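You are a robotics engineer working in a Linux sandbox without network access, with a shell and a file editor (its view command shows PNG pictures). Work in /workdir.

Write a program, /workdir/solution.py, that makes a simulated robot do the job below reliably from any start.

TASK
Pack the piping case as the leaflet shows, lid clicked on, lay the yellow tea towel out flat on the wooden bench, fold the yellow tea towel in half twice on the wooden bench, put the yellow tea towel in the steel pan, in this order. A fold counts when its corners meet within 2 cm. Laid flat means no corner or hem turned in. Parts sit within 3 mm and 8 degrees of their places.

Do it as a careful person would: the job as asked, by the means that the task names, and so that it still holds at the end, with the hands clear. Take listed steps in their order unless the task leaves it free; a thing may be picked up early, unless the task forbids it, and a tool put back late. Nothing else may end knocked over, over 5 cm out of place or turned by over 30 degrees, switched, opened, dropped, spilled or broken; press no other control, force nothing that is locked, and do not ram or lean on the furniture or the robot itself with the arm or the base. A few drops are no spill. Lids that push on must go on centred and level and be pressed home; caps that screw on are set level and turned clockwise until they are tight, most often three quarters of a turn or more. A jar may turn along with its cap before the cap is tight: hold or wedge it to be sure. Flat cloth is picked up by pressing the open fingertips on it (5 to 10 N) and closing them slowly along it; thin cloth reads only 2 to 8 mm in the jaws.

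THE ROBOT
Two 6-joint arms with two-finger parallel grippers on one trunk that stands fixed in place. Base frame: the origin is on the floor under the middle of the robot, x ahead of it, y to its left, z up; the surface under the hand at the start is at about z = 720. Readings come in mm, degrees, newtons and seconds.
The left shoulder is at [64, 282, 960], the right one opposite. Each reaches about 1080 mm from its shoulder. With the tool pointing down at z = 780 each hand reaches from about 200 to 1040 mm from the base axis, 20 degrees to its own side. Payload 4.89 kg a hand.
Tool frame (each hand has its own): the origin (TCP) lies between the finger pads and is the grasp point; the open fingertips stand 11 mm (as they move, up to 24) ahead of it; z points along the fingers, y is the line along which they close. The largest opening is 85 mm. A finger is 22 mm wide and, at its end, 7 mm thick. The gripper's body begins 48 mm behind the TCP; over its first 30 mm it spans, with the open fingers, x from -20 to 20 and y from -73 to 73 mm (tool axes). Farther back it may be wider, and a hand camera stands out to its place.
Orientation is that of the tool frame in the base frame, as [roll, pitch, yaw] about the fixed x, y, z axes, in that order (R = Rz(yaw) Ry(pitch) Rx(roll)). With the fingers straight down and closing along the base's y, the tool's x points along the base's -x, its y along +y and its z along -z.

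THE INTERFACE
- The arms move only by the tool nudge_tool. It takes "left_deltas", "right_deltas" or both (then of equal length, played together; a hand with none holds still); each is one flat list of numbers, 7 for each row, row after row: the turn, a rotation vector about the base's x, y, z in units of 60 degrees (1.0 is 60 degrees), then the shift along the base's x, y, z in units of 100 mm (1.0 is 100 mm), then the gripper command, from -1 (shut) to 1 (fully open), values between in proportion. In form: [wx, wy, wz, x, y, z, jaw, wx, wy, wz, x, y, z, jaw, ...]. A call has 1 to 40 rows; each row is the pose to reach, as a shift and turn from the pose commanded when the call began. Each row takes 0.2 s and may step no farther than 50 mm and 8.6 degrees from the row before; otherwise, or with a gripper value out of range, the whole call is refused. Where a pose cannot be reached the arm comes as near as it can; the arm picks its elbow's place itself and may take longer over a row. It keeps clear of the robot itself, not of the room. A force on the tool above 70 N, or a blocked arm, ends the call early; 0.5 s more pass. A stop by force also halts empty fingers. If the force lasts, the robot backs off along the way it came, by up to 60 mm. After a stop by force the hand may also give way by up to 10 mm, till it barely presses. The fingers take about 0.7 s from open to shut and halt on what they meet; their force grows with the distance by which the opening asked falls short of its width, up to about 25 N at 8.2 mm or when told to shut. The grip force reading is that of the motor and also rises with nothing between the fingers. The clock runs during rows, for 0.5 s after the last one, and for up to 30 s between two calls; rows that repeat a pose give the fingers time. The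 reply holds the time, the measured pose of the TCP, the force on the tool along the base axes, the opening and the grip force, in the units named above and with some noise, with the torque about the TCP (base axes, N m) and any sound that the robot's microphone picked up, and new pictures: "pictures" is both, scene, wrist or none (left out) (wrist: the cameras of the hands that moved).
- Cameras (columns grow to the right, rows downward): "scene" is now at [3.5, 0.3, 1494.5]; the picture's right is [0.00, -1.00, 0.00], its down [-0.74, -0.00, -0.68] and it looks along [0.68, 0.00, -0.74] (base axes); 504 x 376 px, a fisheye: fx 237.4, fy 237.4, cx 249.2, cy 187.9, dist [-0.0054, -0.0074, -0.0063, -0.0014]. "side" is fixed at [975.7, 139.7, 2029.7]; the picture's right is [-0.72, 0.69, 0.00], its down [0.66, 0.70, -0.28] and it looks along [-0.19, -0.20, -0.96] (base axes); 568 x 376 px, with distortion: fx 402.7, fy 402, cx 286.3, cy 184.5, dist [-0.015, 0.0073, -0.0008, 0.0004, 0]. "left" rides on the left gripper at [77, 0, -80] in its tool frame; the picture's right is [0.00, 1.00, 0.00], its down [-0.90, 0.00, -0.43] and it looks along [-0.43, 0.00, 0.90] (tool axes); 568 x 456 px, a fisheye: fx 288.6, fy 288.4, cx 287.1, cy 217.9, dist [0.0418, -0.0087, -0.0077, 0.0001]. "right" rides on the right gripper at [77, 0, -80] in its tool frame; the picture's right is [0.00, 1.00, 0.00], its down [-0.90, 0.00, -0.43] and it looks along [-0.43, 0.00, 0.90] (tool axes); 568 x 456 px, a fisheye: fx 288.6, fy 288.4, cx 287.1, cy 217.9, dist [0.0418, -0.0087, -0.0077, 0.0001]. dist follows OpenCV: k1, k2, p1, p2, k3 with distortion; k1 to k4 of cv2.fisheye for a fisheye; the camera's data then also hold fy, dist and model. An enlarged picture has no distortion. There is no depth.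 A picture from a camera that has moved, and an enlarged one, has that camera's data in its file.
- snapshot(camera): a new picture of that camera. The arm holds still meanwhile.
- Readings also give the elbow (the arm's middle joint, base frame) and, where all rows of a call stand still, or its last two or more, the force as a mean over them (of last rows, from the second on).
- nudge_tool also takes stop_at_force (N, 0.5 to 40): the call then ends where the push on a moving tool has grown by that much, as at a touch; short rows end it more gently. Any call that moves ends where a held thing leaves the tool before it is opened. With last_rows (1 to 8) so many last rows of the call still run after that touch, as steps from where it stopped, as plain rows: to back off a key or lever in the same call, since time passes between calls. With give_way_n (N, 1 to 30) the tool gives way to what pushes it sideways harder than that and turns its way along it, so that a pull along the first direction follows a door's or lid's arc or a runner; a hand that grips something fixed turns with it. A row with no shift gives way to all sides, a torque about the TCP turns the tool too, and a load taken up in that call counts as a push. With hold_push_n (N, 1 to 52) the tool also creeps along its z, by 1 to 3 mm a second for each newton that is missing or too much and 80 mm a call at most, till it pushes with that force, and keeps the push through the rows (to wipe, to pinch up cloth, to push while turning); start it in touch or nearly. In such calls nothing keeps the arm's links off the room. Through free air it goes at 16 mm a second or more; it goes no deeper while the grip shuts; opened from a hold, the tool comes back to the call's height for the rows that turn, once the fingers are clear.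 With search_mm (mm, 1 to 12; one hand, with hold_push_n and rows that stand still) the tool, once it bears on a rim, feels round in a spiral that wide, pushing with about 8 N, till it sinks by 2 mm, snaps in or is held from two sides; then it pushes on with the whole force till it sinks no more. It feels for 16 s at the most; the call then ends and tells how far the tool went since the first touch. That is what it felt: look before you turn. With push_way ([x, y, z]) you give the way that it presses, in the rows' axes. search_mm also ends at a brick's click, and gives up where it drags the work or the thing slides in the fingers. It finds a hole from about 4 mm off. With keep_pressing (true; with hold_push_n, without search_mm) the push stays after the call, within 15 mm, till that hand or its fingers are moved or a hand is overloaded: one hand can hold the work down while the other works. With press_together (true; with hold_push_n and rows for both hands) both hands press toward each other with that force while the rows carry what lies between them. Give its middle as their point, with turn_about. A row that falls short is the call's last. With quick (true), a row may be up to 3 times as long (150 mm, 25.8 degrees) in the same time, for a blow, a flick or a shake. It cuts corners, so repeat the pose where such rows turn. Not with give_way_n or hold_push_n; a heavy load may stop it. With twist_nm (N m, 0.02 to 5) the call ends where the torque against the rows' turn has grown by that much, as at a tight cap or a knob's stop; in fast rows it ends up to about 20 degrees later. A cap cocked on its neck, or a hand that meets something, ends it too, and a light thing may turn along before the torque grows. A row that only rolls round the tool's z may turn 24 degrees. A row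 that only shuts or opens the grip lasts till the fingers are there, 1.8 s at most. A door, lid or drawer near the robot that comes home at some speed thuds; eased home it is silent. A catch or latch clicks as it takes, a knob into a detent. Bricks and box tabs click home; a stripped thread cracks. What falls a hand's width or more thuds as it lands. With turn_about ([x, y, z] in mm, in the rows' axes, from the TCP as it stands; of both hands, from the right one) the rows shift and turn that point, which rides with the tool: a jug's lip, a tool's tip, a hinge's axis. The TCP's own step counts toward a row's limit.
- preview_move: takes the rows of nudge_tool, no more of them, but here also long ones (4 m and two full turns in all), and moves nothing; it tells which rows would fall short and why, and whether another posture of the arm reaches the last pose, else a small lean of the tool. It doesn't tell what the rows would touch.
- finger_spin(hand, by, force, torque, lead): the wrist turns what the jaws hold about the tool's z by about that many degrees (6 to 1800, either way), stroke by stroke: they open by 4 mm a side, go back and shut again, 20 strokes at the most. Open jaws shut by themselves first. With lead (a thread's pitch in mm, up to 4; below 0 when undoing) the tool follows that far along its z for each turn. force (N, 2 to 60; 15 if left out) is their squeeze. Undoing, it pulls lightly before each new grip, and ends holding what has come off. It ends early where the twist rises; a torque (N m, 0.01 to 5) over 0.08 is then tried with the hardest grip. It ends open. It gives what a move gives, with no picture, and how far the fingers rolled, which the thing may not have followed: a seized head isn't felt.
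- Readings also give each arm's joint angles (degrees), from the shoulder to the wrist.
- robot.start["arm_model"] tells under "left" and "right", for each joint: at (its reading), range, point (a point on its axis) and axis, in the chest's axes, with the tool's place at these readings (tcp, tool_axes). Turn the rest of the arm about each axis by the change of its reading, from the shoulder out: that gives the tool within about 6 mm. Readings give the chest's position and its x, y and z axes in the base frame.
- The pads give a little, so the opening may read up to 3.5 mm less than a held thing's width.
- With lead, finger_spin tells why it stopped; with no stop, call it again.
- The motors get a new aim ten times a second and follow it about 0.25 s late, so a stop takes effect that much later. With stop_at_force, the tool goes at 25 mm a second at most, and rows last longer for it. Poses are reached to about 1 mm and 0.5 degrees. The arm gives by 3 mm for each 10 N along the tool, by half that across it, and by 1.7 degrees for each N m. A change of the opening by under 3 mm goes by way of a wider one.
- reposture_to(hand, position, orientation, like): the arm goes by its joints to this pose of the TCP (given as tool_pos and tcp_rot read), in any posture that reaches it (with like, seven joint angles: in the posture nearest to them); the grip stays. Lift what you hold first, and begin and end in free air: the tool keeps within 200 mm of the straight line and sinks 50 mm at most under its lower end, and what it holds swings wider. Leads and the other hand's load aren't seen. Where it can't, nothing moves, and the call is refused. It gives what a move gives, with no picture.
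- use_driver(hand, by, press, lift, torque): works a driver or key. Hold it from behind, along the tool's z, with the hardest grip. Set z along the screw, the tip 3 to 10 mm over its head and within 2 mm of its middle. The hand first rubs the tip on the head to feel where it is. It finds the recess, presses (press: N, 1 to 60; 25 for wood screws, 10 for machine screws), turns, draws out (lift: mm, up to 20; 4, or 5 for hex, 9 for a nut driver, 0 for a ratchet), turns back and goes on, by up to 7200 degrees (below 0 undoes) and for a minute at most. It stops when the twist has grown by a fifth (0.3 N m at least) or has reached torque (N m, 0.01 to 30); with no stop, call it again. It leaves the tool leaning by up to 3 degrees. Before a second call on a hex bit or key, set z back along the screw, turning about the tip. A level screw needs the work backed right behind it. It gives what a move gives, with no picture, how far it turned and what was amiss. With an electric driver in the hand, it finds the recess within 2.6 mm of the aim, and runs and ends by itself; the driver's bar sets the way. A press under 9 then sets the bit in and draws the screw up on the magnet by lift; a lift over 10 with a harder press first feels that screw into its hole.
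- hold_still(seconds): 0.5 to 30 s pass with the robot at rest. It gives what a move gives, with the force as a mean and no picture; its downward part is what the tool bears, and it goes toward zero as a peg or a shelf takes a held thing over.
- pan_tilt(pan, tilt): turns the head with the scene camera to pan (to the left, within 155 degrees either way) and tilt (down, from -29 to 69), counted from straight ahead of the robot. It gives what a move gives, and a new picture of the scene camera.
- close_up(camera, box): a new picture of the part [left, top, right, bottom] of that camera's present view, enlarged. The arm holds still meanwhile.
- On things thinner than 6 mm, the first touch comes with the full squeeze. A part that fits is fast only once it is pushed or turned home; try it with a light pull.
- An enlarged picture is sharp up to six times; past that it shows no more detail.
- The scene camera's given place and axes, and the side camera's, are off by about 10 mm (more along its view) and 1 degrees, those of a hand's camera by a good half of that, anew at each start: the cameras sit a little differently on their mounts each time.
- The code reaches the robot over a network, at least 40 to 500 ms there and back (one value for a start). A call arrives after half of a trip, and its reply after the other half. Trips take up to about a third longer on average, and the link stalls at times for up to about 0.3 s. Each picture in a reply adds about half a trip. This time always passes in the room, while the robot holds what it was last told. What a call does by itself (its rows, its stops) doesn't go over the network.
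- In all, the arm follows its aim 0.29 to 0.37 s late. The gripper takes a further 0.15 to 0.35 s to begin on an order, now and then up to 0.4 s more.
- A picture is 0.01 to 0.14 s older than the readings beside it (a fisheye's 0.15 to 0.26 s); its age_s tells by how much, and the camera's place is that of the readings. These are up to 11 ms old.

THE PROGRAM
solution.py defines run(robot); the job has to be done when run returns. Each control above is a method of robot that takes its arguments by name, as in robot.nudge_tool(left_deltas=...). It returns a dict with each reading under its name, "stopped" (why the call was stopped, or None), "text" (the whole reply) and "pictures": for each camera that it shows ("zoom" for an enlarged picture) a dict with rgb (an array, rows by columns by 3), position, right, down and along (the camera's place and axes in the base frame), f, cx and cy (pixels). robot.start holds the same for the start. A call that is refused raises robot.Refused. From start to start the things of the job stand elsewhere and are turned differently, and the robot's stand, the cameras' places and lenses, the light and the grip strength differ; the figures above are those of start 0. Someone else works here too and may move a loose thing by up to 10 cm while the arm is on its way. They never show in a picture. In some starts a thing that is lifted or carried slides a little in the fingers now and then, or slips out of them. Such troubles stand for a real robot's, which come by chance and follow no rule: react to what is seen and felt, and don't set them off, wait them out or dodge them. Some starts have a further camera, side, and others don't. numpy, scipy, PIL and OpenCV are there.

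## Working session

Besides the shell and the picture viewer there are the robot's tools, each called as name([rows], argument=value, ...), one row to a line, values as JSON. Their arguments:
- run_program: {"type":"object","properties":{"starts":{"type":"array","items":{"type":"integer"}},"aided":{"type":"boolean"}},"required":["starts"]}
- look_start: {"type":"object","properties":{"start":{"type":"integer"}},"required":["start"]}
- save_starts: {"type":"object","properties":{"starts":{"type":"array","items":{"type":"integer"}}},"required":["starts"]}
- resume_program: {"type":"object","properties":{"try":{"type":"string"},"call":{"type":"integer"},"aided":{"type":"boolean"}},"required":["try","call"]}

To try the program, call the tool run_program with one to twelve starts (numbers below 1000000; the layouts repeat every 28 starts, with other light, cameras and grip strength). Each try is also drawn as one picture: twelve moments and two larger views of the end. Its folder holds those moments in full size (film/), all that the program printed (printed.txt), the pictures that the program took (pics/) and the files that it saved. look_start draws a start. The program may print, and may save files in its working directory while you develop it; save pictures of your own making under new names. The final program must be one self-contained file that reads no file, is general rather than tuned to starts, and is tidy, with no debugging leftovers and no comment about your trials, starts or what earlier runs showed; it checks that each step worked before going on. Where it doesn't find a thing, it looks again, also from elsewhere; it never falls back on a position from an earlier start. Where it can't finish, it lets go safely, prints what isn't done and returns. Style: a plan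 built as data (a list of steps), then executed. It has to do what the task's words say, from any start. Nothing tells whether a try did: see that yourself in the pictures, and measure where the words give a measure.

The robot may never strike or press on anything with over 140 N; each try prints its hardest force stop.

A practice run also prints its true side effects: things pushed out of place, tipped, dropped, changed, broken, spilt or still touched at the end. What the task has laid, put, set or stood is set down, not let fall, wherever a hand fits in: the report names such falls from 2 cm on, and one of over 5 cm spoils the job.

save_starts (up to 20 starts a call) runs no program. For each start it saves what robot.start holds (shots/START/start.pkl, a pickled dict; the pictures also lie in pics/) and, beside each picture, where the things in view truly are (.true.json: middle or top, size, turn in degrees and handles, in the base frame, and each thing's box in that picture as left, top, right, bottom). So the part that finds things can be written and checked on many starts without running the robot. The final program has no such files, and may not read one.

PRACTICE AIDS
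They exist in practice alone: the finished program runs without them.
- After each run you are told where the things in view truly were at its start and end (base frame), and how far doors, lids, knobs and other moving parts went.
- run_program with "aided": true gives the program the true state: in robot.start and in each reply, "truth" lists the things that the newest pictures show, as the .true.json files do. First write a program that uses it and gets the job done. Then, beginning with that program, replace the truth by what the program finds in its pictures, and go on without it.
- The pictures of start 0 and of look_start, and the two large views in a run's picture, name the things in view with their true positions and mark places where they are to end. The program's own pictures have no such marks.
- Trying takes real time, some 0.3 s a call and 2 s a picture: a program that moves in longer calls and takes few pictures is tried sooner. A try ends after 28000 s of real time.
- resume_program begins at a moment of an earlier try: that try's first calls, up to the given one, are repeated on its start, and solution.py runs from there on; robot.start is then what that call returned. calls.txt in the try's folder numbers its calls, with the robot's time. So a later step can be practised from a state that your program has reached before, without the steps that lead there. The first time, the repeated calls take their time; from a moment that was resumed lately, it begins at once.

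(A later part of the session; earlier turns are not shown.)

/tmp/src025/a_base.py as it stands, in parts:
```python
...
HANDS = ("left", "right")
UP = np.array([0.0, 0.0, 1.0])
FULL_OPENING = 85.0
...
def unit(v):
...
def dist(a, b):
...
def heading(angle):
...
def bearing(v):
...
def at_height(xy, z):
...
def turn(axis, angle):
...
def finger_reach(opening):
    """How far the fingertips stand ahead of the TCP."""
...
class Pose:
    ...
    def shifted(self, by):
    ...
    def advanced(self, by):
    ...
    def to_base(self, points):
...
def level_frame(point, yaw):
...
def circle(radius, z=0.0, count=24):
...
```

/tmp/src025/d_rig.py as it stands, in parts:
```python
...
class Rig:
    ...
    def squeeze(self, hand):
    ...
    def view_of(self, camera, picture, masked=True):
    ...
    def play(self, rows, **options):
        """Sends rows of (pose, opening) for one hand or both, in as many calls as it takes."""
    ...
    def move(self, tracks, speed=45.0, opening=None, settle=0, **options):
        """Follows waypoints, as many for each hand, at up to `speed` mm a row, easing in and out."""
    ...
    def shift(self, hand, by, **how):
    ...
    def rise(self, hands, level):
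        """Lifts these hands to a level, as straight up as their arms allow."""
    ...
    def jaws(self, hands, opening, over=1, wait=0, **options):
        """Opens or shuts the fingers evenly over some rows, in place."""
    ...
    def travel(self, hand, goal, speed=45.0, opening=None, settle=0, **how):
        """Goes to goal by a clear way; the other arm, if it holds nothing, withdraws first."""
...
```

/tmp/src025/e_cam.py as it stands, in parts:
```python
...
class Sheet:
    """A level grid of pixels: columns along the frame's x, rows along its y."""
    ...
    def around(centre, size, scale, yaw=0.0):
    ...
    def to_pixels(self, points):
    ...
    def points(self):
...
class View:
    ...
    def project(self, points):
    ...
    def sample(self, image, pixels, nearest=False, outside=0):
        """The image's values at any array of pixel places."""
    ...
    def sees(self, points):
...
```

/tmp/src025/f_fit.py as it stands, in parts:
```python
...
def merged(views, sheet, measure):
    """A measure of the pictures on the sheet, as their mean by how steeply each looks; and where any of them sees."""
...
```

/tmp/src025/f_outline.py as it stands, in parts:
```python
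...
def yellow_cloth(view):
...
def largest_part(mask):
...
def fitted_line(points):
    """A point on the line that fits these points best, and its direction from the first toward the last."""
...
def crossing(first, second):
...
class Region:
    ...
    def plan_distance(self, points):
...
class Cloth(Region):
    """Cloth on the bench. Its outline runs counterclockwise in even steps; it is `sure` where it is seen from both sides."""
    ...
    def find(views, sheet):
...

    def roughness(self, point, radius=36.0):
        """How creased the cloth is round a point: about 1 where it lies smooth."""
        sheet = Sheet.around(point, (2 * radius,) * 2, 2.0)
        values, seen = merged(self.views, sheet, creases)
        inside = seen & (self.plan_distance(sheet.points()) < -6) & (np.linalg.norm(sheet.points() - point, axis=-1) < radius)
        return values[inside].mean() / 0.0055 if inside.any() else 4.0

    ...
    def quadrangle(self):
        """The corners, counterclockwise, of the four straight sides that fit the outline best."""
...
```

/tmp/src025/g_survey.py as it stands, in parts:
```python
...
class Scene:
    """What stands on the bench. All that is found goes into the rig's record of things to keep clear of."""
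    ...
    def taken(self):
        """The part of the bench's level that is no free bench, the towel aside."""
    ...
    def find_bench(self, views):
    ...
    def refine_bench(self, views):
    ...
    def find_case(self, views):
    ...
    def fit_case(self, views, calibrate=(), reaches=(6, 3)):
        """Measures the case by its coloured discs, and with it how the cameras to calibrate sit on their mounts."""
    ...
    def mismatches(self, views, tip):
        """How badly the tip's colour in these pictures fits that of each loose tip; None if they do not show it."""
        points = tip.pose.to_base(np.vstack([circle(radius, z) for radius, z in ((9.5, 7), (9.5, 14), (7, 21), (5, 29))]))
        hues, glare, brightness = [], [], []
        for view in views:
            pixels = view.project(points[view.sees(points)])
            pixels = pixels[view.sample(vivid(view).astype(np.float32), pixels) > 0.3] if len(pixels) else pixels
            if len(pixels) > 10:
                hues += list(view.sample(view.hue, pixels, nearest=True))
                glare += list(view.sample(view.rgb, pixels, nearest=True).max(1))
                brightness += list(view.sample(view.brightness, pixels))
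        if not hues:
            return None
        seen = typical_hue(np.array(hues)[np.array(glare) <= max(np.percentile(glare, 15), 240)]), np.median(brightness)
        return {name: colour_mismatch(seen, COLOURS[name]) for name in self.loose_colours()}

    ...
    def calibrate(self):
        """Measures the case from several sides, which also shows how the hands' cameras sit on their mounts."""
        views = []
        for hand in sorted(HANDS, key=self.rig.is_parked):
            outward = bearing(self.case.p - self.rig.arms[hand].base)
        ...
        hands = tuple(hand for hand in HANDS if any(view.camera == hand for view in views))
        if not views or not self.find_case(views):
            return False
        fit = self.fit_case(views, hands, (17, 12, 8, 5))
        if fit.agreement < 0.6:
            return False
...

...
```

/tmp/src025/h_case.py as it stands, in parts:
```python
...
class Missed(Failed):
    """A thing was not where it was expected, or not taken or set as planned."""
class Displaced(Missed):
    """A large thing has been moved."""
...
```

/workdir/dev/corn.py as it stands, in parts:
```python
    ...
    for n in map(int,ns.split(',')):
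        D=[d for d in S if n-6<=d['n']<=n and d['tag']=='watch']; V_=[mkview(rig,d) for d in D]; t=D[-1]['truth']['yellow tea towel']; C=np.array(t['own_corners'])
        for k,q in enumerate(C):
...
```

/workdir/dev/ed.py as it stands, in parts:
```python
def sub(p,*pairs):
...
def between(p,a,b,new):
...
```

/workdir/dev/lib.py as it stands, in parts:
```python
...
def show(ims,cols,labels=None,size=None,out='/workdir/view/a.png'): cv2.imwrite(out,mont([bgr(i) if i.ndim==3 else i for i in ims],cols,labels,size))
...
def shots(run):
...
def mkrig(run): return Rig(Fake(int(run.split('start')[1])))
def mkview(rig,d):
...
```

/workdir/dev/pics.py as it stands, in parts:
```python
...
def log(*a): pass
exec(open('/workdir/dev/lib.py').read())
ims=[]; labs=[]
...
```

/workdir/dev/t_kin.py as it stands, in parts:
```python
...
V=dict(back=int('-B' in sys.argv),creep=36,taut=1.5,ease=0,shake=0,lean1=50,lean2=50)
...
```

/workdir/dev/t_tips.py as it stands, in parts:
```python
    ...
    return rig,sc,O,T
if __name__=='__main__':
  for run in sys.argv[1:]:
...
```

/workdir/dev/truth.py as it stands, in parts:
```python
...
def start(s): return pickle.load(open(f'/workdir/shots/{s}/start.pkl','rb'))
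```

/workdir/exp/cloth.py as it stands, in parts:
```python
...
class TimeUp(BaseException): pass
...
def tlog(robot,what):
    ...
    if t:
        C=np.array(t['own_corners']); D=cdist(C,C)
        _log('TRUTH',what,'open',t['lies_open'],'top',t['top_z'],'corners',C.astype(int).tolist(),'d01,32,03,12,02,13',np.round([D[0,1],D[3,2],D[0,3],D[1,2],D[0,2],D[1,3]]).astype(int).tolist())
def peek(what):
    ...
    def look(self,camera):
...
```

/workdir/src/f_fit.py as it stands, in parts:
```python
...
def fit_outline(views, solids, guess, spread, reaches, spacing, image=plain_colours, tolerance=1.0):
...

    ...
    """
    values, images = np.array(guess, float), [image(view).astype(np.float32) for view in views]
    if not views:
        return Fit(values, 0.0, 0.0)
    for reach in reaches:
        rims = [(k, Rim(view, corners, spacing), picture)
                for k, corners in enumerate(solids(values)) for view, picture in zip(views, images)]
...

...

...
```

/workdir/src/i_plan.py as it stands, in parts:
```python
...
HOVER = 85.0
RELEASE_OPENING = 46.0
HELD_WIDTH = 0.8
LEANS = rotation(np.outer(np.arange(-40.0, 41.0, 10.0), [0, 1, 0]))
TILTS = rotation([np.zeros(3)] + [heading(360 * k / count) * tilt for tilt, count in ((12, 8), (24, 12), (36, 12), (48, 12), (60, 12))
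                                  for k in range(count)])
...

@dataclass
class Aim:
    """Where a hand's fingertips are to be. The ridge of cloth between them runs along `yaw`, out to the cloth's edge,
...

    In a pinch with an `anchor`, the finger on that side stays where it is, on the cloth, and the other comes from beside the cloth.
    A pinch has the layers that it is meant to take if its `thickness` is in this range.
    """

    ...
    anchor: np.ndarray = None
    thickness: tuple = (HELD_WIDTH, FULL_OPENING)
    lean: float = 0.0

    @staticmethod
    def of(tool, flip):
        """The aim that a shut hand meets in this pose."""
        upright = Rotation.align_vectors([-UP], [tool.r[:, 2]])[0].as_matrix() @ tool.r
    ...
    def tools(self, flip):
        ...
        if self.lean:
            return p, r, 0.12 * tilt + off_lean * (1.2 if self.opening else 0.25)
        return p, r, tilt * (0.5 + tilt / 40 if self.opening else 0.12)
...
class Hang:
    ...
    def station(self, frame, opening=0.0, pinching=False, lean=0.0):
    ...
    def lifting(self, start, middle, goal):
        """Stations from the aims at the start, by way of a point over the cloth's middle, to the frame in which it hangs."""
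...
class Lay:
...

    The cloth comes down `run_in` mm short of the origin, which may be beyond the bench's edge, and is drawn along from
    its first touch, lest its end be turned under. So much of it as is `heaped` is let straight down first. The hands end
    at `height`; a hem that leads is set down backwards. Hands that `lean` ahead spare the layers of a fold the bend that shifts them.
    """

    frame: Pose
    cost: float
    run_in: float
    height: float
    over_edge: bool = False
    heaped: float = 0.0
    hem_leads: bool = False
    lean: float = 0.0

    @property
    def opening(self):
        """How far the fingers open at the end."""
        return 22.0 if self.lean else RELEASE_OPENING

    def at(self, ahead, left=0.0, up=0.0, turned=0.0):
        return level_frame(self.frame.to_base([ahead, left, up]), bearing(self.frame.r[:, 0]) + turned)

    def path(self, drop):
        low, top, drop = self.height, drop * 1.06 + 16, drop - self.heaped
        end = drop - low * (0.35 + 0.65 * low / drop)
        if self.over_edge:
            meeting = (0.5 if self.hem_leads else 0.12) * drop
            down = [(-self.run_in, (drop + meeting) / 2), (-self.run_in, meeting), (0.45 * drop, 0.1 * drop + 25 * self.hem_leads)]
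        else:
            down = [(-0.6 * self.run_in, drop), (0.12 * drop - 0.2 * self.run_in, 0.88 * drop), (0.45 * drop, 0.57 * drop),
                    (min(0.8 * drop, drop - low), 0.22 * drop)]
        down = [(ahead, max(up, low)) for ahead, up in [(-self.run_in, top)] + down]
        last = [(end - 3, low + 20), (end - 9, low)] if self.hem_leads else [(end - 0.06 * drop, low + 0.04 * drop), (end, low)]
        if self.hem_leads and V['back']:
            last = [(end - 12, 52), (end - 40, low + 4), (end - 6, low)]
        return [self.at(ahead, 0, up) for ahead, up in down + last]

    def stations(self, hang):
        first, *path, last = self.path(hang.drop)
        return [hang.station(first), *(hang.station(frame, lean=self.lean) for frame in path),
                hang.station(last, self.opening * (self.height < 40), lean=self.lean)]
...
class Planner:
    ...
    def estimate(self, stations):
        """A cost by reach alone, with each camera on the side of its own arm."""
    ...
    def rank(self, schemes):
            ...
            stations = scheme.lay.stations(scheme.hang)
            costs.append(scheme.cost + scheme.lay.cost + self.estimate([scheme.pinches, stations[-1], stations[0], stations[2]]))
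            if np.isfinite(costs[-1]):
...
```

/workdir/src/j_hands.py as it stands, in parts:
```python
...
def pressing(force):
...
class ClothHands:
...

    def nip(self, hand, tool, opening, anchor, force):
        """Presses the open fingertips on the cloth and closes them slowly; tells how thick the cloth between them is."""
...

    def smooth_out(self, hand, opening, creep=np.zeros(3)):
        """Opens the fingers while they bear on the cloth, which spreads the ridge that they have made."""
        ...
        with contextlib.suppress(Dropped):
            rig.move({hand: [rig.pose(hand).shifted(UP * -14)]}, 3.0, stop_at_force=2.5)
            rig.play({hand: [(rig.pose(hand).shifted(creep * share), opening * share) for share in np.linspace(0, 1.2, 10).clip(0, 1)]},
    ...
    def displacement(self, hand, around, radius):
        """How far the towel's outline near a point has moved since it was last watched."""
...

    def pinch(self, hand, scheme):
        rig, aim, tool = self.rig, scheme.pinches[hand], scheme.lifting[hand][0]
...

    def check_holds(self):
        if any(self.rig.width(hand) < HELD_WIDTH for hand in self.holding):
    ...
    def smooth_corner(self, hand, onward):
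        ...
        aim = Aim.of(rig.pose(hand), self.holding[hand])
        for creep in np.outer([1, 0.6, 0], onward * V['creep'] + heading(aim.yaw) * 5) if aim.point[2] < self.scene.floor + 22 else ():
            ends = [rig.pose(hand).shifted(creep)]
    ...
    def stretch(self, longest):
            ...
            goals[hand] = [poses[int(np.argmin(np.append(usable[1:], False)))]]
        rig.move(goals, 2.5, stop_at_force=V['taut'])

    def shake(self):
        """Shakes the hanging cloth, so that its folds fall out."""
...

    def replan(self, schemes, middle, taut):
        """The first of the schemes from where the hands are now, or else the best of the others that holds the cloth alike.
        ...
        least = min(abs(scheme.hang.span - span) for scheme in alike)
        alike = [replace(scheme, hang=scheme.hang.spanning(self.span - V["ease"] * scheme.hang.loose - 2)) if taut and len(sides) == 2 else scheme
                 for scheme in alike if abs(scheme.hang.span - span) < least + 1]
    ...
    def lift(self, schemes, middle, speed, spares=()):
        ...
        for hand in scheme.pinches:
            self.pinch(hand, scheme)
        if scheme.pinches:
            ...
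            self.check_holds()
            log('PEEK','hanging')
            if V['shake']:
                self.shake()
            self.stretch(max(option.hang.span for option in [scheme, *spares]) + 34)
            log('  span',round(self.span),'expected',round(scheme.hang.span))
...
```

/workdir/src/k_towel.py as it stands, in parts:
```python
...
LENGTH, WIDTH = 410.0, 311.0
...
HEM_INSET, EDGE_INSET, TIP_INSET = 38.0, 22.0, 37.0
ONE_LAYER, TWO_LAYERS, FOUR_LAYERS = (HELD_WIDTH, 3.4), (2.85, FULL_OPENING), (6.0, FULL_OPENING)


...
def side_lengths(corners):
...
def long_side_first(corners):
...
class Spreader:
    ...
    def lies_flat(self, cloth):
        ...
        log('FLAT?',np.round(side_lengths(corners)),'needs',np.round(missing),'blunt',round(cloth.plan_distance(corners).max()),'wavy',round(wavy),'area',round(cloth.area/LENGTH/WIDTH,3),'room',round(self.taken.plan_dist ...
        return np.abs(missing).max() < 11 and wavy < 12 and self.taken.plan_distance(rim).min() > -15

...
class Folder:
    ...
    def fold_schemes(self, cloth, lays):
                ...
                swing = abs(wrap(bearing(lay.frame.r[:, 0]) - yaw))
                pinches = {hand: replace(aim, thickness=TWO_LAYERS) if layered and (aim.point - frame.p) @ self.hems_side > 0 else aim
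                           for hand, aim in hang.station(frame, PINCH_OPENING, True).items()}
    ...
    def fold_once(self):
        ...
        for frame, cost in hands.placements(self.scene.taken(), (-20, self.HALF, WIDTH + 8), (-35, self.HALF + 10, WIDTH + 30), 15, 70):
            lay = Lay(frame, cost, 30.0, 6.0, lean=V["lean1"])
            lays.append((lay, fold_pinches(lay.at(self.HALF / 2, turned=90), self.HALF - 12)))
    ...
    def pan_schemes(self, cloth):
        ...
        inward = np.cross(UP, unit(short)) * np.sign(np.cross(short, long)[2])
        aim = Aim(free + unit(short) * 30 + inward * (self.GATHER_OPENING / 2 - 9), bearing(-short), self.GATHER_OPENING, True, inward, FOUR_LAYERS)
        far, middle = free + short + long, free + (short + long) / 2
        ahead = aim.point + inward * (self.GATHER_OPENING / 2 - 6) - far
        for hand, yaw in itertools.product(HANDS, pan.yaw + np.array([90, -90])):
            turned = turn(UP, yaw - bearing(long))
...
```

```bash
cd /workdir; cp -r src /tmp/src026
cat > dev/t_flat.py <<'E'
"""python dev/t_flat.py RUN... : flat-check features against the truth"""
import sys,re
def log(*a): pass
exec(open('/workdir/dev/lib.py').read())
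np.set_printoptions(suppress=True,linewidth=200,precision=1)
def groups(run):
    S=[d for d in shots(run) if d['tag']=='watch' and d['cam']!='zoom']; G=[]
    for d in S:
        if G and d['n']-G[-1][-1]['n']<=3: G[-1].append(d)
        else: G.append([d])
    return G
def mounts(run,rig):
    f=f'/tmp/mount_{run}.pkl'
    if not os.path.exists(f):
        S=shots(run); sc=Scene(rig); st=start(int(run.split('start')[1])%28)
        sc.find_bench([rig.view_of(c,st['pictures'][c]) for c in('scene','left','right')]); V=[mkview(rig,d) for d in S[:6]]; sc.refine_bench(V); sc.find_case(V)
        C=[mkview(rig,d) for d in S[6:12]]; sc.find_case(C); fit=sc.fit_case(C,HANDS,(17,12,8,5)); pickle.dump(dict(zip(HANDS,fit.values[3:].reshape(-1,6))),open(f,'wb'))
    rig.mounts.update(pickle.load(open(f,'rb')))
if __name__=='__main__':
  for r in sys.argv[1:]:
    for run in sorted(glob.glob(f'/workdir/runs/{r}_start*')):
        run=os.path.basename(run); rig=mkrig(run)
        for G in groups(run):
            t=G[-1]['truth'].get('yellow tea towel')
            if not t or t['lies_open']<0.95: continue
            mounts(run,rig); C=np.array(t['own_corners']); V=[mkview(rig,d) for d in G]; cl=Cloth.find(V,Sheet.around(at_height(C.mean(0),722),(700,700),2.0))
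            q=long_side_first(cl.quadrangle()); rim=np.vstack([np.linspace(a,b,16) for a,b in zip(q,np.roll(q,-1,0))])
            miss=np.array([LENGTH,WIDTH]*2)+8-side_lengths(q); o=[int(np.argmin(np.linalg.norm(q-c,axis=1))) for c in C]
            print(run[:3],run[9:],G[-1]['n'],'| open',t['lies_open'],'top',int(t['top_z']),'z',(C[:,2]-720).astype(int),'sides',np.round(side_lengths(C)).astype(int),'| miss',np.round(miss).astype(int),'wavy',round(np.abs(cl.plan_distance(rim)).max()),'blunt',np.round([cl.bluntness(q[k]) for k in o],1),'off',np.round([dist(q[k][:2],c[:2]) for k,c in zip(o,C)]).astype(int))
E
python - <<'E'
exec(open('/workdir/dev/ed.py').read())
sub('/workdir/src/g_survey.py','''        if not views or not self.find_case(views):
            return False
        fit =''','''        if not views:
            return False
        self.find_case(views)
        fit =''')
sub('/workdir/src/f_outline.py','''    def roughness(self''','''    def bluntness(self, point):
        """How much the outline near a point differs from a sharp right angle, in the finest detail that the pictures give."""
        near = Cloth.find(self.views, Sheet.around(point, (170, 170), 0.7))
        if near is None:
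            return np.inf
        outline = np.roll(near.outline, 30 - np.argmin(np.linalg.norm(near.outline - point, axis=1)), 0)[:61]
        tip = crossing(fitted_line(outline[:19]), fitted_line(outline[-19:]))
        return np.abs(near.plan_distance(np.vstack([np.linspace(tip, outline[end], 12) for end in (12, -13)]))).max()

    def roughness(self''')
E
python dev/t_flat.py 026 025 2>&1 | cut -c1-200
```

```text
026 112 281 | open 0.97 top 739 z [ 4 14  5  1] sides [402 291 390 314] | miss [-1 -1  2 38] wavy 13 blunt [ 2.9 10.  28.6  6.8] off [ 8 13 33 10]
026 112 316 | open 1.0 top 734 z [ 1 14  5  1] sides [405 305 410 314] | miss [-1  1  3  4] wavy 11 blunt [8.8 8.9 2.1 5.9] off [ 4 12  9  8]
026 113 243 | open 0.96 top 738 z [1 1 1 2] sides [395 317 412 295] | miss [24 -3 12  1] wavy 15 blunt [12.2  6.6  3.8 13.3] off [18  5  2 22]
026 113 278 | open 1.0 top 728 z [1 1 1 2] sides [411 316 415 311] | miss [ 4  3  1 -2] wavy 9 blunt [5.5 4.7 9.1 4.1] off [11  2  4  6]
026 115 253 | open 0.98 top 738 z [ 8  9  7 12] sides [411 307 396 306] | miss [18  3 -3  2] wavy 14 blunt [ 1.9  7.9 13.9  3.9] off [10  9  6 10]
026 115 292 | open 1.0 top 732 z [ 1  9  5 11] sides [403 311 412 313] | miss [-1  0  6  5] wavy 5 blunt [10.5  5.5  3.2  3.1] off [7 7 1 6]
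026 118 269 | open 0.97 top 739 z [1 1 1 9] sides [381 313 414 312] | miss [-10   3  44  -3] wavy 7 blunt [9.6 6.  8.2 2.1] off [11  5  8 11]
026 118 306 | open 0.96 top 737 z [ 1  1  1 12] sides [413 298 402 316] | miss [23  2 18  5] wavy 12 blunt [ 3.2 10.3  9.9  4.3] off [ 2 16 15  7]
026 118 374 | open 1.0 top 726 z [1 1 1 5] sides [416 317 416 318] | miss [1 0 1 3] wavy 5 blunt [3.9 5.3 1.9 3.8] off [1 5 5 5]
026 122 210 | open 0.96 top 741 z [1 2 3 1] sides [412 311 411 285] | miss [-1 35 -2 -1] wavy 8 blunt [10.9  4.8  4.1  3.3] off [10  3 10  7]
026 122 251 | open 1.0 top 725 z [1 2 2 1] sides [412 317 415 315] | miss [-6  2  4  2] wavy 7 blunt [5.6 5.8 4.3 7.2] off [5 1 5 8]
026 124 287 | open 0.96 top 734 z [1 1 1 1] sides [393 309 414 308] | miss [24  9  5  9] wavy 10 blunt [2.8 2.  1.3 1.7] off [3 7 9 5]
026 124 362 | open 1.0 top 728 z [3 1 1 1] sides [411 315 410 311] | miss [5 2 9 1] wavy 5 blunt [2.5 6.8 5.6 2.3] off [4 2 5 2]
026 125 190 | open 0.99 top 740 z [1 1 1 1] sides [411 299 415 312] | miss [ 2 22 -2  5] wavy 7 blunt [ 3.  14.1  3.9  6.7] off [4 7 4 5]
026 125 224 | open 1.0 top 726 z [1 1 1 1] sides [415 318 411 318] | miss [ 2  5 -3  5] wavy 6 blunt [4.4 4.8 5.8 3.2] off [1 7 4 5]
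026 125 382 | open 1.0 top 730 z [2 1 1 1] sides [409 315 411 316] | miss [ 0 -2 10  3] wavy 8 blunt [6.7 2.3 4.7 6.9] off [5 1 4 4]
026 128 198 | open 0.99 top 736 z [1 1 1 1] sides [396 310 404 315] | miss [12  3  8 -1] wavy 11 blunt [4.1 9.5 7.5 3.7] off [6 7 1 6]
026 128 235 | open 1.0 top 728 z [1 1 1 1] sides [408 312 410 317] | miss [ 8  5  7 -2] wavy 7 blunt [ 4.3  6.8  6.3 10.2] off [5 6 4 5]
026 128 274 | open 1.0 top 729 z [1 1 1 1] sides [389 299 415 313] | miss [8 4 2 4] wavy 16 blunt [ 4.  11.9  3.8  5.5] off [ 4 24  2  4]
026 128 348 | open 1.0 top 728 z [1 1 1 1] sides [394 297 414 317] | miss [-1  2  2  5] wavy 16 blunt [ 3.2 19.2  7.2  4.6] off [ 5 28  3  0]
026 136 316 | open 0.99 top 730 z [1 1 1 1] sides [409 315 388 301] | miss [ 6 -1  2  6] wavy 16 blunt [ 5.9  2.   3.8 22. ] off [ 2  6  3 23]
026 136 357 | open 0.98 top 740 z [1 1 2 1] sides [405 318 413 315] | miss [ 0 23  0  6] wavy 24 blunt [4.7 7.5 2.4 5.1] off [ 6 30  6  4]
026 136 396 | open 0.95 top 739 z [1 1 1 1] sides [394 317 413 312] | miss [ 0 20  3 25] wavy 23 blunt [ 9.4 11.8  3.2  6.8] off [23 28  7  5]
026 136 457 | open 1.0 top 732 z [6 7 1 1] sides [412 315 398 304] | miss [4 5 5 2] wavy 13 blunt [ 2.1  1.8  2.9 20.9] off [ 4  5  1 20]
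025 100 265 | open 1.0 top 727 z [1 1 1 5] sides [415 316 410 313] | miss [2 7 9 0] wavy 8 blunt [4.1 1.8 4.2 1.9] off [2 3 2 8]
025 87 409 | open 0.96 top 747 z [1 1 1 1] sides [417 315 342 288] | miss [-3 18 21 -7] wavy 24 blunt [ 4.2  4.9  3.9 19.2] off [ 5  3  9 60]
025 87 427 | open 0.95 top 744 z [1 1 1 1] sides [412 314 347 288] | miss [ 0  8 27 -1] wavy 24 blunt [ 4.2  4.4  8.9 14.5] off [ 8  1  5 51]
025 98 263 | open 1.0 top 726 z [1 1 1 6] sides [414 314 411 315] | miss [0 0 3 9] wavy 5 blunt [9.1 1.9 2.6 6.9] off [3 2 8 3]
025 98 292 | open 1.0 top 727 z [1 1 2 6] sides [413 314 415 313] | miss [-4  1 10  6] wavy 8 blunt [7.6 1.7 3.4 6.4] off [6 2 7 5]
```

```bash
cd /workdir; cat > /tmp/fc.py <<'E'
import sys
exec(open('/workdir/dev/t_flat.py').read().split("if __name__")[0])
ims=[];labs=[]
for run,n in [('026_start112',316),('026_start113',278),('026_start115',292),('026_start122',251),('026_start125',382),('026_start128',235),('025_start98',263),('026_start128',274)]:
    rig=mkrig(run); mounts(run,rig); G=[g for g in groups(run) if g[-1]['n']==n][0]; V=[mkview(rig,d) for d in G]; C=np.array(G[-1]['truth']['yellow tea towel']['own_corners'])
    cl=Cloth.find(V,Sheet.around(at_height(C.mean(0),722),(700,700),2.0)); q=cl.quadrangle()
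    for k,c in enumerate(C):
        p=q[np.argmin(np.linalg.norm(q-c,axis=1))]; sh=Sheet.around(p,(130,130),0.65); near=Cloth.find(V,Sheet.around(p,(170,170),0.7))
        im=np.dstack([merged(V,sh,lambda v:v.rgb[...,i])[0] for i in range(3)]).astype(np.uint8).copy()
        for x in near.outline[::2]: cv2.circle(im,tuple(int(a) for a in sh.to_pixels(x)),0,(255,0,0),-1)
        cv2.circle(im,tuple(int(a) for a in sh.to_pixels(c)),2,(0,0,255),-1)
        ims.append(im); labs.append(f'{run[9:]} c{k} z{c[2]-720:.0f} b{cl.bluntness(p):.0f} v{len(V)}')
show(ims,8,labs)
E
python /tmp/fc.py
```

```text
(no output)
```

View /workdir/view/a.png

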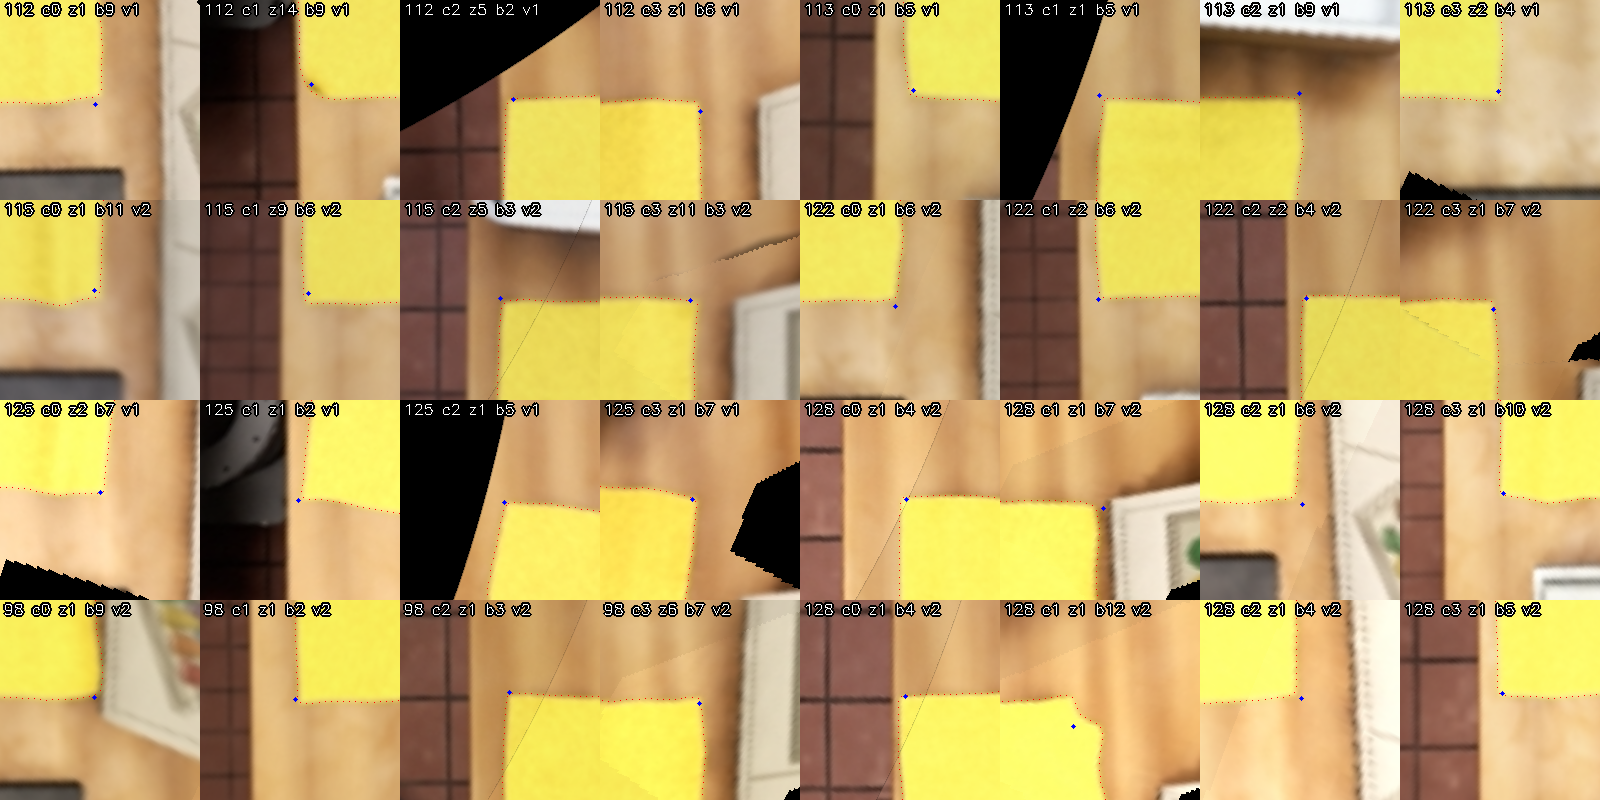

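```bash
cd /workdir; python - <<'E'
exec(open('/workdir/dev/ed.py').read())
between('/workdir/src/f_outline.py','    def bluntness(self','    def roughness(self','''    def bluntness(self, corner):
        """How much cloth there is just behind the tip of one of the quadrangle's corners: 1 for a sharp right angle."""
        sheet = Sheet.around(corner, (100, 100), 0.7, bearing(corner - self.middle))
        yaw = bearing(np.sum([unit(corner - side) for side in sorted(self.quadrangle(), key=lambda side: dist(side, corner))[1:3]], 0))
        cloth = sheet.points()[largest_part(merged(self.views, sheet, yellow_cloth)[0] > 0.5)]
        depths = np.sort(cloth @ -heading(yaw))
        return np.sum(depths < depths[12] + 12) * sheet.scale ** 2 / 209 if len(depths) > 12 else np.inf

''')
E
cat dev/ed.py; sed -i 's/for k in o\],1)/for k in o],2)/; s/precision=1/precision=2/' dev/t_flat.py; python dev/t_flat.py 026 025 2>&1 | cut -c1-200 | awk '$6>=0.98'
```

```text
def sub(p,*pairs):
    s=open(p).read()
    for a,b in zip(pairs[::2],pairs[1::2]):
        assert s.count(a)==1,(p,a,s.count(a)); s=s.replace(a,b)
    open(p,'w').write(s)
def between(p,a,b,new):
    s=open(p).read(); i=s.index(a); j=s.index(b,i) if b else len(s); open(p,'w').write(s[:i]+new+s[j:])
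026 112 316 | open 1.0 top 734 z [ 1 14  5  1] sides [405 305 410 314] | miss [-1  1  3  4] wavy 11 blunt [1.24 1.72 1.15 1.18] off [ 4 12  9  8]
026 113 278 | open 1.0 top 728 z [1 1 1 2] sides [411 316 415 311] | miss [ 4  3  1 -2] wavy 9 blunt [1.34 1.17 1.25 1.1 ] off [11  2  4  6]
026 115 253 | open 0.98 top 738 z [ 8  9  7 12] sides [411 307 396 306] | miss [18  3 -3  2] wavy 14 blunt [1.   1.15 1.19 1.04] off [10  9  6 10]
026 115 292 | open 1.0 top 732 z [ 1  9  5 11] sides [403 311 412 313] | miss [-1  0  6  5] wavy 5 blunt [1.4  1.14 1.26 1.07] off [7 7 1 6]
026 118 374 | open 1.0 top 726 z [1 1 1 5] sides [416 317 416 318] | miss [1 0 1 3] wavy 5 blunt [1.15 1.15 1.13 1.07] off [1 5 5 5]
026 122 251 | open 1.0 top 725 z [1 2 2 1] sides [412 317 415 315] | miss [-6  2  4  2] wavy 7 blunt [1.3  1.15 1.13 1.22] off [5 1 5 8]
026 124 362 | open 1.0 top 728 z [3 1 1 1] sides [411 315 410 311] | miss [5 2 9 1] wavy 5 blunt [1.05 1.13 1.21 1.14] off [4 2 5 2]
026 125 190 | open 0.99 top 740 z [1 1 1 1] sides [411 299 415 312] | miss [ 2 22 -2  5] wavy 7 blunt [1.12 1.49 1.12 1.18] off [4 7 4 5]
026 125 224 | open 1.0 top 726 z [1 1 1 1] sides [415 318 411 318] | miss [ 2  5 -3  5] wavy 6 blunt [1.14 1.21 1.24 1.12] off [1 7 4 5]
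026 125 382 | open 1.0 top 730 z [2 1 1 1] sides [409 315 411 316] | miss [ 0 -2 10  3] wavy 8 blunt [1.16 1.02 1.24 1.21] off [5 1 4 4]
026 128 198 | open 0.99 top 736 z [1 1 1 1] sides [396 310 404 315] | miss [12  3  8 -1] wavy 11 blunt [1.17 1.55 1.31 1.16] off [6 7 1 6]
026 128 235 | open 1.0 top 728 z [1 1 1 1] sides [408 312 410 317] | miss [ 8  5  7 -2] wavy 7 blunt [1.13 1.38 1.26 1.21] off [5 6 4 5]
026 128 274 | open 1.0 top 729 z [1 1 1 1] sides [389 299 415 313] | miss [8 4 2 4] wavy 16 blunt [1.14 2.22 1.29 1.13] off [ 4 24  2  4]
026 128 348 | open 1.0 top 728 z [1 1 1 1] sides [394 297 414 317] | miss [-1  2  2  5] wavy 16 blunt [1.16 2.3  1.29 1.19] off [ 5 28  3  0]
026 136 316 | open 0.99 top 730 z [1 1 1 1] sides [409 315 388 301] | miss [ 6 -1  2  6] wavy 16 blunt [1.23 1.24 1.13 2.62] off [ 2  6  3 23]
026 136 357 | open 0.98 top 740 z [1 1 2 1] sides [405 318 413 315] | miss [ 0 23  0  6] wavy 24 blunt [1.18 1.22 1.11 1.32] off [ 6 30  6  4]
026 136 457 | open 1.0 top 732 z [6 7 1 1] sides [412 315 398 304] | miss [4 5 5 2] wavy 13 blunt [1.03 1.09 1.07 2.18] off [ 4  5  1 20]
025 100 265 | open 1.0 top 727 z [1 1 1 5] sides [415 316 410 313] | miss [2 7 9 0] wavy 8 blunt [1.14 1.07 1.08 1.03] off [2 3 2 8]
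025 98 263 | open 1.0 top 726 z [1 1 1 6] sides [414 314 411 315] | miss [0 0 3 9] wavy 5 blunt [1.35 1.07 1.17 1.1 ] off [3 2 8 3]
025 98 292 | open 1.0 top 727 z [1 1 2 6] sides [413 314 415 313] | miss [-4  1 10  6] wavy 8 blunt [1.3  1.06 1.13 1.06] off [6 2 7 5]
```

```bash
cd /workdir; python - <<'E'
exec(open('/workdir/dev/ed.py').read())
between('/workdir/src/f_outline.py','    def bluntness(self','    def roughness(self','''    def bluntness(self, corner, yaw):
        """How much cloth there is just behind the tip of a corner that points toward `yaw`: 1 for a sharp right angle."""
        sheet = Sheet.around(corner, (100, 100), 0.7, yaw)
        depths = np.sort(sheet.points()[largest_part(merged(self.views, sheet, yellow_cloth)[0] > 0.5)] @ -heading(yaw))
        return np.sum(depths < depths[12] + 12) * sheet.scale ** 2 / 209 if len(depths) > 12 else np.inf

''')
P='/workdir/src/i_plan.py'
sub(P,'''HELD_WIDTH = 0.8
''','''HELD_WIDTH = 0.8
''',
'''    In a pinch with an `anchor`, the finger on that side stays where it is, on the cloth, and the other comes from beside the cloth.
    A pinch has the layers that it is meant to take if its `thickness` is in this range.
''','''    In a pinch with an `anchor`, the finger on that side stays where it is, on the cloth, and the other comes from beside the cloth.
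    A pinch presses with `force`, and has the layers that it is meant to take if its `thickness` is in this range.
''',
'''    lean: float = 0.0

    @staticmethod
    def of(tool''','''    lean: float = 0.0
    force: float = 7.0

    @staticmethod
    def of(tool''',
'''(1.2 if self.opening else 0.25)''','''(1.2 if self.opening else 0.3)''')
between(P,'''    The cloth comes down `run_in`''','''@dataclass
class Scheme''','''    The cloth comes down `run_in` mm short of the origin, which may be beyond the bench's edge, and is drawn along from
    its first touch, lest its end be turned under. So much of it as is `heaped` is let straight down first. The hands end
    at `height`. Hands that `lean` ahead spare the layers of a fold the bend that shifts them. A hem that leads is set down
    backwards, with the fingers pointing ahead, so that it does not come to lie under the cloth.
    """

    frame: Pose
    cost: float
    run_in: float
    height: float
    over_edge: bool = False
    heaped: float = 0.0
    hem_leads: bool = False
    lean: float = 0.0

    @property
    def opening(self):
        """How far the fingers open at the end."""
        return 22.0 if self.lean else RELEASE_OPENING

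    def at(self, ahead, left=0.0, up=0.0, turned=0.0):
        return level_frame(self.frame.to_base([ahead, left, up]), bearing(self.frame.r[:, 0]) + turned)

    def path(self, drop):
        low, top, drop = self.height, drop * 1.06 + 16, drop - self.heaped
        end = drop - low * (0.35 + 0.65 * low / drop)
        if self.over_edge:
            meeting = (0.5 if self.hem_leads else 0.12) * drop
            down = [(-self.run_in, (drop + meeting) / 2), (-self.run_in, meeting), (0.45 * drop, 0.1 * drop + 25 * self.hem_leads)]
        else:
            down = [(-0.6 * self.run_in, drop), (0.12 * drop - 0.2 * self.run_in, 0.88 * drop), (0.45 * drop, 0.57 * drop),
                    (min(0.8 * drop, drop - low), 0.22 * drop)]
        down = [(ahead, max(up, low)) for ahead, up in [(-self.run_in, top)] + down]
        last = [(end - 0.06 * drop, low + 0.04 * drop), (end, low)]
        if self.hem_leads:
            last = [(end, low + 32), (end - 0.3 * V['back'], low + 10), (end - V['back'], low), (end - V['back'], low)]
        return [self.at(ahead, 0, up) for ahead, up in down + last]

    def stations(self, hang):
        *path, last = self.path(hang.drop)
        leans = [0.0] * (len(path) - 3) + [-V['hem']] * 3 if self.hem_leads else [0.0] + [self.lean] * (len(path) - 1)
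        return [*(hang.station(frame, lean=lean) for frame, lean in zip(path, leans)),
                hang.station(last, self.opening * (self.height < 40), lean=self.lean)]

    def leaving(self, hang):
        """The station to which leaning hands draw back from the cloth."""
        back = self.path(hang.drop)[-1].shifted(self.frame.r @ turn([0, 1, 0], self.lean) @ UP * 28)
        return [hang.station(back, self.opening, lean=self.lean)] if self.lean else []


''')
sub(P,'''self.estimate([scheme.pinches, stations[-1], stations[0], stations[2]])''','''self.estimate([scheme.pinches, *(stations[k] for k in (-1, 0, 2, -2))])''')

P='/workdir/src/j_hands.py'
between(P,'''    def nip(self''','''    def smooth_out(self''','''    def touch_down(self, hand, tool, opening):
        """Lowers the open fingertips till they bear; tells at which height the tool then is."""
        rig = self.rig
        rig.move({hand: [tool.shifted(UP * 18)]}, 30.0, opening, settle=1)
        rig.move({hand: [tool.shifted(UP * -8)]}, 4.0, stop_at_force=4.0)
        return rig.pose(hand).p[2]

    def nip(self, hand, tool, opening, force):
        """Presses the open fingertips on the cloth and closes them slowly; tells how thick the cloth between them is."""
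        rig = self.rig
        tool = Pose(at_height(tool.p, self.touch_down(hand, tool, opening)), tool.r)
        rig.play({hand: [(tool, width) for width in (opening, *np.linspace(opening, 8, int(opening / 6)))]}, **pressing(force))
        rig.jaws([hand], 0.0, **pressing(force))
        for _ in range(3):
            if rig.squeeze(hand) < 17:
                rig.play({hand: [(rig.pose(hand).shifted(UP * 1.5), 3.5)]})
                rig.jaws([hand], 0.0)
        return rig.width(hand)

''')
between(P,'''    def pinch(self, hand, scheme)''','''    def check_holds(self)''','''    def hover(self, hand, scheme):
        """Brings the hand over its pinch and makes sure that the towel is still there; tells the tool's pose for the pinch."""
        aim, tool = scheme.pinches[hand], scheme.lifting[hand][0]
        self.rig.travel(hand, tool.shifted(UP * HOVER), opening=aim.opening, settle=1)
        if scheme.at_corners:
            return tool.shifted(self.displacement(hand, aim.point + heading(aim.yaw) * 20, 65.0))
        if not self.holding and np.linalg.norm(self.displacement(hand, aim.point, 230.0)) > 9:
            raise Displaced("the towel is not where it was")
        return tool

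    def pinch(self, hand, aim, tool):
        """Pinches the cloth up from above; tells whether the fingers hold it."""
        rig, (least, most), harder, deeper = self.rig, aim.thickness, 0, 0
        for attempts_left in (3, 2, 1, 0):
            opening, width = aim.opening + 4 * harder, 0.0
            with contextlib.suppress(Dropped):
                width = self.nip(hand, tool.shifted(heading(aim.yaw) * -deeper), opening, aim.force + 1.4 * min(harder, 2))
                log('  PINCH',hand,3-attempts_left,width,rig.squeeze(hand),harder,aim.force)
            if width > (least if attempts_left else HELD_WIDTH) and (width < most or attempts_left < 2):
                return True
            harder, deeper = harder + (1 if width < most else -1), deeper + 4 * (width < ONE_LAYER[0])
            if rig.width(hand) > HELD_WIDTH:
                self.smooth_out(hand, opening)
            rig.jaws([hand], rig.width(hand) + 8, wait=1)
            rig.shift(hand, UP * 25, speed=15.0)
        return False

    def gather(self, hand, aim, tool):
        """Sweeps the edges of a stack of layers against the finger that pins it, and lifts them a little;
        tells whether the fingers hold them all. If they do not, the stack is put back."""
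        def pose(width, height=None):
            axes = turn(np.cross(UP, aim.anchor), -min(math.degrees(math.atan(V['step'] / (width + 7))), 12)) @ tool.r
            point = tool.advanced(finger_reach(aim.opening)).p + aim.anchor * (aim.opening - width) / 2 - axes[:, 2] * finger_reach(width)
            return Pose(at_height(point, height or point[2]), axes)

        rig, widths = self.rig, np.linspace(aim.opening, 12, int(aim.opening / 6))
        height = self.touch_down(hand, pose(aim.opening), aim.opening)
        rig.play({hand: [(pose(width, height), width) for width in (aim.opening, *widths)]}, **pressing(aim.force))
        rig.jaws([hand], 0.0, **pressing(aim.force))
        shut = rig.pose(hand)
        log('  GATHER',hand,rig.width(hand),rig.squeeze(hand))
        with contextlib.suppress(Dropped):
            rig.move({hand: [shut.shifted(UP * 20), shut.shifted(UP * 55 + aim.anchor * 12)]}, 12.0, settle=2)
            if self.holds_all(hand, aim):
                return True
            rig.move({hand: [shut.shifted(UP * 20), shut]}, 12.0)
        rig.jaws([hand], 16.0)
        rig.move({hand: [pose(16, shut.p[2] + 2)]}, 8.0)
        rig.play({hand: [(pose(width, shut.p[2] + 2 + finger_reach(width) - finger_reach(12)), width) for width in widths[-2::-1]]})
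        return False

    def holds_all(self, hand, aim):
        """Whether the bench is bare where the corner of the stack lay that the hand has just lifted."""
        view = self.rig.look(hand)
        spot = aim.point - aim.anchor * (aim.opening / 2 - 20) + heading(aim.yaw) * 18 + circle(6.0)
        bare = view.sees(spot) & (view.sample(yellow_cloth(view).astype(np.float32), view.project(spot)) < 0.5)
        log('  BARE',round(view.sees(spot).mean(),2),round(bare.mean(),2),self.rig.width(hand),np.round(spot.mean(0)).tolist())
        return self.rig.width(hand) > aim.thickness[0] and bare.sum() >= 0.7 * view.sees(spot).sum()

    def take(self, hand, scheme):
        aim = scheme.pinches[hand]
        if not (self.pinch if aim.anchor is None else self.gather)(hand, aim, self.hover(hand, scheme)):
            self.rig.rise([hand], self.scene.floor + 110)
            raise Missed("the fingers do not get hold of the towel")
        self.holding[hand], self.pinched[hand] = scheme.flips[hand], aim.point

''')
sub(P,"            self.pinch(hand, scheme)","            self.take(hand, scheme)",
"onward * V['creep'] + heading","onward * 32 + heading",
"stop_at_force=V['taut']","stop_at_force=2.5",
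'''self.span - V["ease"] * scheme.hang.loose - 2''','''self.span - 2 - 2 * scheme.hang.loose''',
'''            log('PEEK','hanging')
            if V['shake']:
                self.shake()
''','')
between(P,"    def shake(self):","    def replan(self",'')
sub('/workdir/src/i_plan.py','''HELD_WIDTH = 0.8
''','''HELD_WIDTH = 0.8
ONE_LAYER, TWO_LAYERS, FOUR_LAYERS = (1.5, 3.4), (2.85, FULL_OPENING), (3.0, FULL_OPENING)
''',"thickness: tuple = (HELD_WIDTH, FULL_OPENING)","thickness: tuple = (ONE_LAYER[0], FULL_OPENING)")
P='/workdir/src/k_towel.py'
sub(P,'''ONE_LAYER, TWO_LAYERS, FOUR_LAYERS = (HELD_WIDTH, 3.4), (2.85, FULL_OPENING), (6.0, FULL_OPENING)
''','',
"        return np.abs(missing).max() < 11 and wavy < 12 and self.taken.plan_distance(rim).min() > -15",
'''        return np.abs(missing).max() < 13 and wavy < 12 and self.taken.plan_distance(rim).min() > -15 and all(
            cloth.bluntness(corner, bearing(unit(corner - before) + unit(corner - after))) < 1.55
            for before, corner, after in zip(np.roll(corners, 1, 0), corners, np.roll(corners, -1, 0)))''',
"replace(aim, thickness=TWO_LAYERS)","replace(aim, thickness=TWO_LAYERS, force=V['force2'])",
'lean=V["lean1"]','lean=V["lean1"]',
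'''        aim = Aim(free + unit(short) * 30 + inward * (self.GATHER_OPENING / 2 - 9), bearing(-short), self.GATHER_OPENING, True, inward, FOUR_LAYERS)
        far, middle = free + short + long, free + (short + long) / 2
        ahead = aim.point + inward * (self.GATHER_OPENING / 2 - 6) - far
''','''        aim = Aim(free + unit(short) * 30 + inward * (V['open'] / 2 - 8), bearing(-short), V['open'], True, inward, FOUR_LAYERS, force=V['force4'])
        far, middle = free + short + long, free + (short + long) / 2
        ahead = aim.point + inward * (V['open'] / 2 - 6) - far
''')
E
sed -i 's/^V=dict.*/V=dict(back=12,hem=45,lean1=50,lean2=48,force2=8.4,step=5.5,open=64,force4=8)/' dev/t_kin.py; sed -i 's/^Cloth.roughness=.*/Cloth.roughness=Cloth.bluntness=lambda *a:1.0\nClothHands.holds_all=lambda *a:True/' dev/t_kin.py; python dev/t_kin.py 0 -v | cut -c1-250 | grep -v "PEEK\|VARY"
```

```text
== lay_flat
FLAT? [168. 165. 216. 216.] needs [250. 154. 202. 103.] blunt 28 wavy 28 area 0.266 room 33 1.0
HEMS [([853, -94], -17, 4.3), ([874, 32], 36, 0.2), ([749, 52], 91, 4.0)]
CORNERS [([874, 32], 36, 0.2), ([749, 52], 91, 4.0), ([853, -94], -17, 4.3)]
  plan 40 40 6 [128, 51, 136, 48] 0
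SCHEME 48 {'right': ([844, 10, 721], 36)} [102. 112.] -90  130.0 0 {'r': [0, 0, 0, 0, 0, 0, 12, 12, 12, 0, 0, 0, 0, 0, 0]}
  PINCH right 0 2.4 25.0 0 7.0
ENDS [([-2, 0], 0.3)]
  plan 194 135 9 [49, 51, 56] 1
SCHEME 49 {'left': ([575, -13, 721], 90)} [46.  8.] 0 edge 120.0 441 {'r': [0, 0, 0, 0, 0, 0, 0, 0, 0, 0, 0], 'l': [0, 0, 0, 0, 0, 0, 0, 0, 0, 0, 0]}
  PINCH left 0 2.4 25.0 0 7.0
  span 445 expected 441
NEXT right [([-2, 69], 0.2, 348, np.float64(0.0)), ([-2, -70], 0.3, 244, np.float64(6.0))]
  plan 60 60 8 [251, 249, 268] 1
SCHEME 249 {'left': ([558, -134, 721], -217)} [430.  -8.] -180  7.0 252 {'r': [0, 0, 0, 0, 12, 24, 24, 24, 12, 12, 24, 33, 33, 21, 0], 'l': [0, 0, 0, 0, 24, 48, 48, 36, 24, 0, 12, 33, 33, 33, 0]}
  PINCH left 0 2.4 25.0 0 7.0
  span 271 expected 252
  SMOOTH left 32
  SMOOTH right 36
FLAT? [420. 320. 420. 320.] needs [-2. -1. -2. -1.] blunt 4 wavy 4 area 1.054 room 13 1.0
== fold_once
  plan 426 349 6 [86, 82, 84, 91, 92] 3
SCHEME 82 {'right': ([694, -236, 721], -90), 'left': ([694, 40, 721], -270)} [286.  16.] -180  6.0 276 {'l': [0, 0, 0, 12, 24, 50, 50, 50, 50, 50, 50], 'r': [0, 0, 0, 12, 24, 50, 50, 50, 50, 50, 50]}
  PINCH right 0 2.4 25.0 0 7.0
  PINCH left 0 2.4 25.0 0 7.0
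FOLD? [212. 212. 320. 320.] [ 3.4  3.4  4.2 -0.6]
== fold_twice
  plan 1634 1274 4 [147, 142, 156, 147, 148] 2
SCHEME 142 {'left': ([728, -74, 721], 0), 'right': ([570, -74, 721], -180)} [22. 32.] 0 edge 9.0 158 {'l': [10, 12, 12, 12, 12, 12, 24, 36, 48, 48, 48, 48, 48], 'r': [10, 12, 12, 12, 0, 0, 12, 24, 48, 48, 48, 48, 48]}
  PINCH left 0 4.0 25.0 0 8.4
  PINCH right 0 4.0 25.0 0 7.0
FOLD? [164. 164. 212. 212.] [ 4.2  3.4 -0.6  3.4]
== put_in_pan
  plan 4 4 3 [10, 12, 170, 162] 0
SCHEME 10 {'right': ([524, 24, 722], 180)} [ 104. -411.] 50  12.0 0 {'r': [0, 0, 0, 0, 0, 0, 0, 0, 0, 0, 0, 0, 0]}
  GATHER right 9.0 25.0
PAN? [[76.0, -101.0], [76.0, 100.0], [-76.0, 100.0], [-76.0, -100.0]]
0 OK cpu21 move255 gap32 clear20 costs ['48', '49', '249', '82', '142', '10'] []
```

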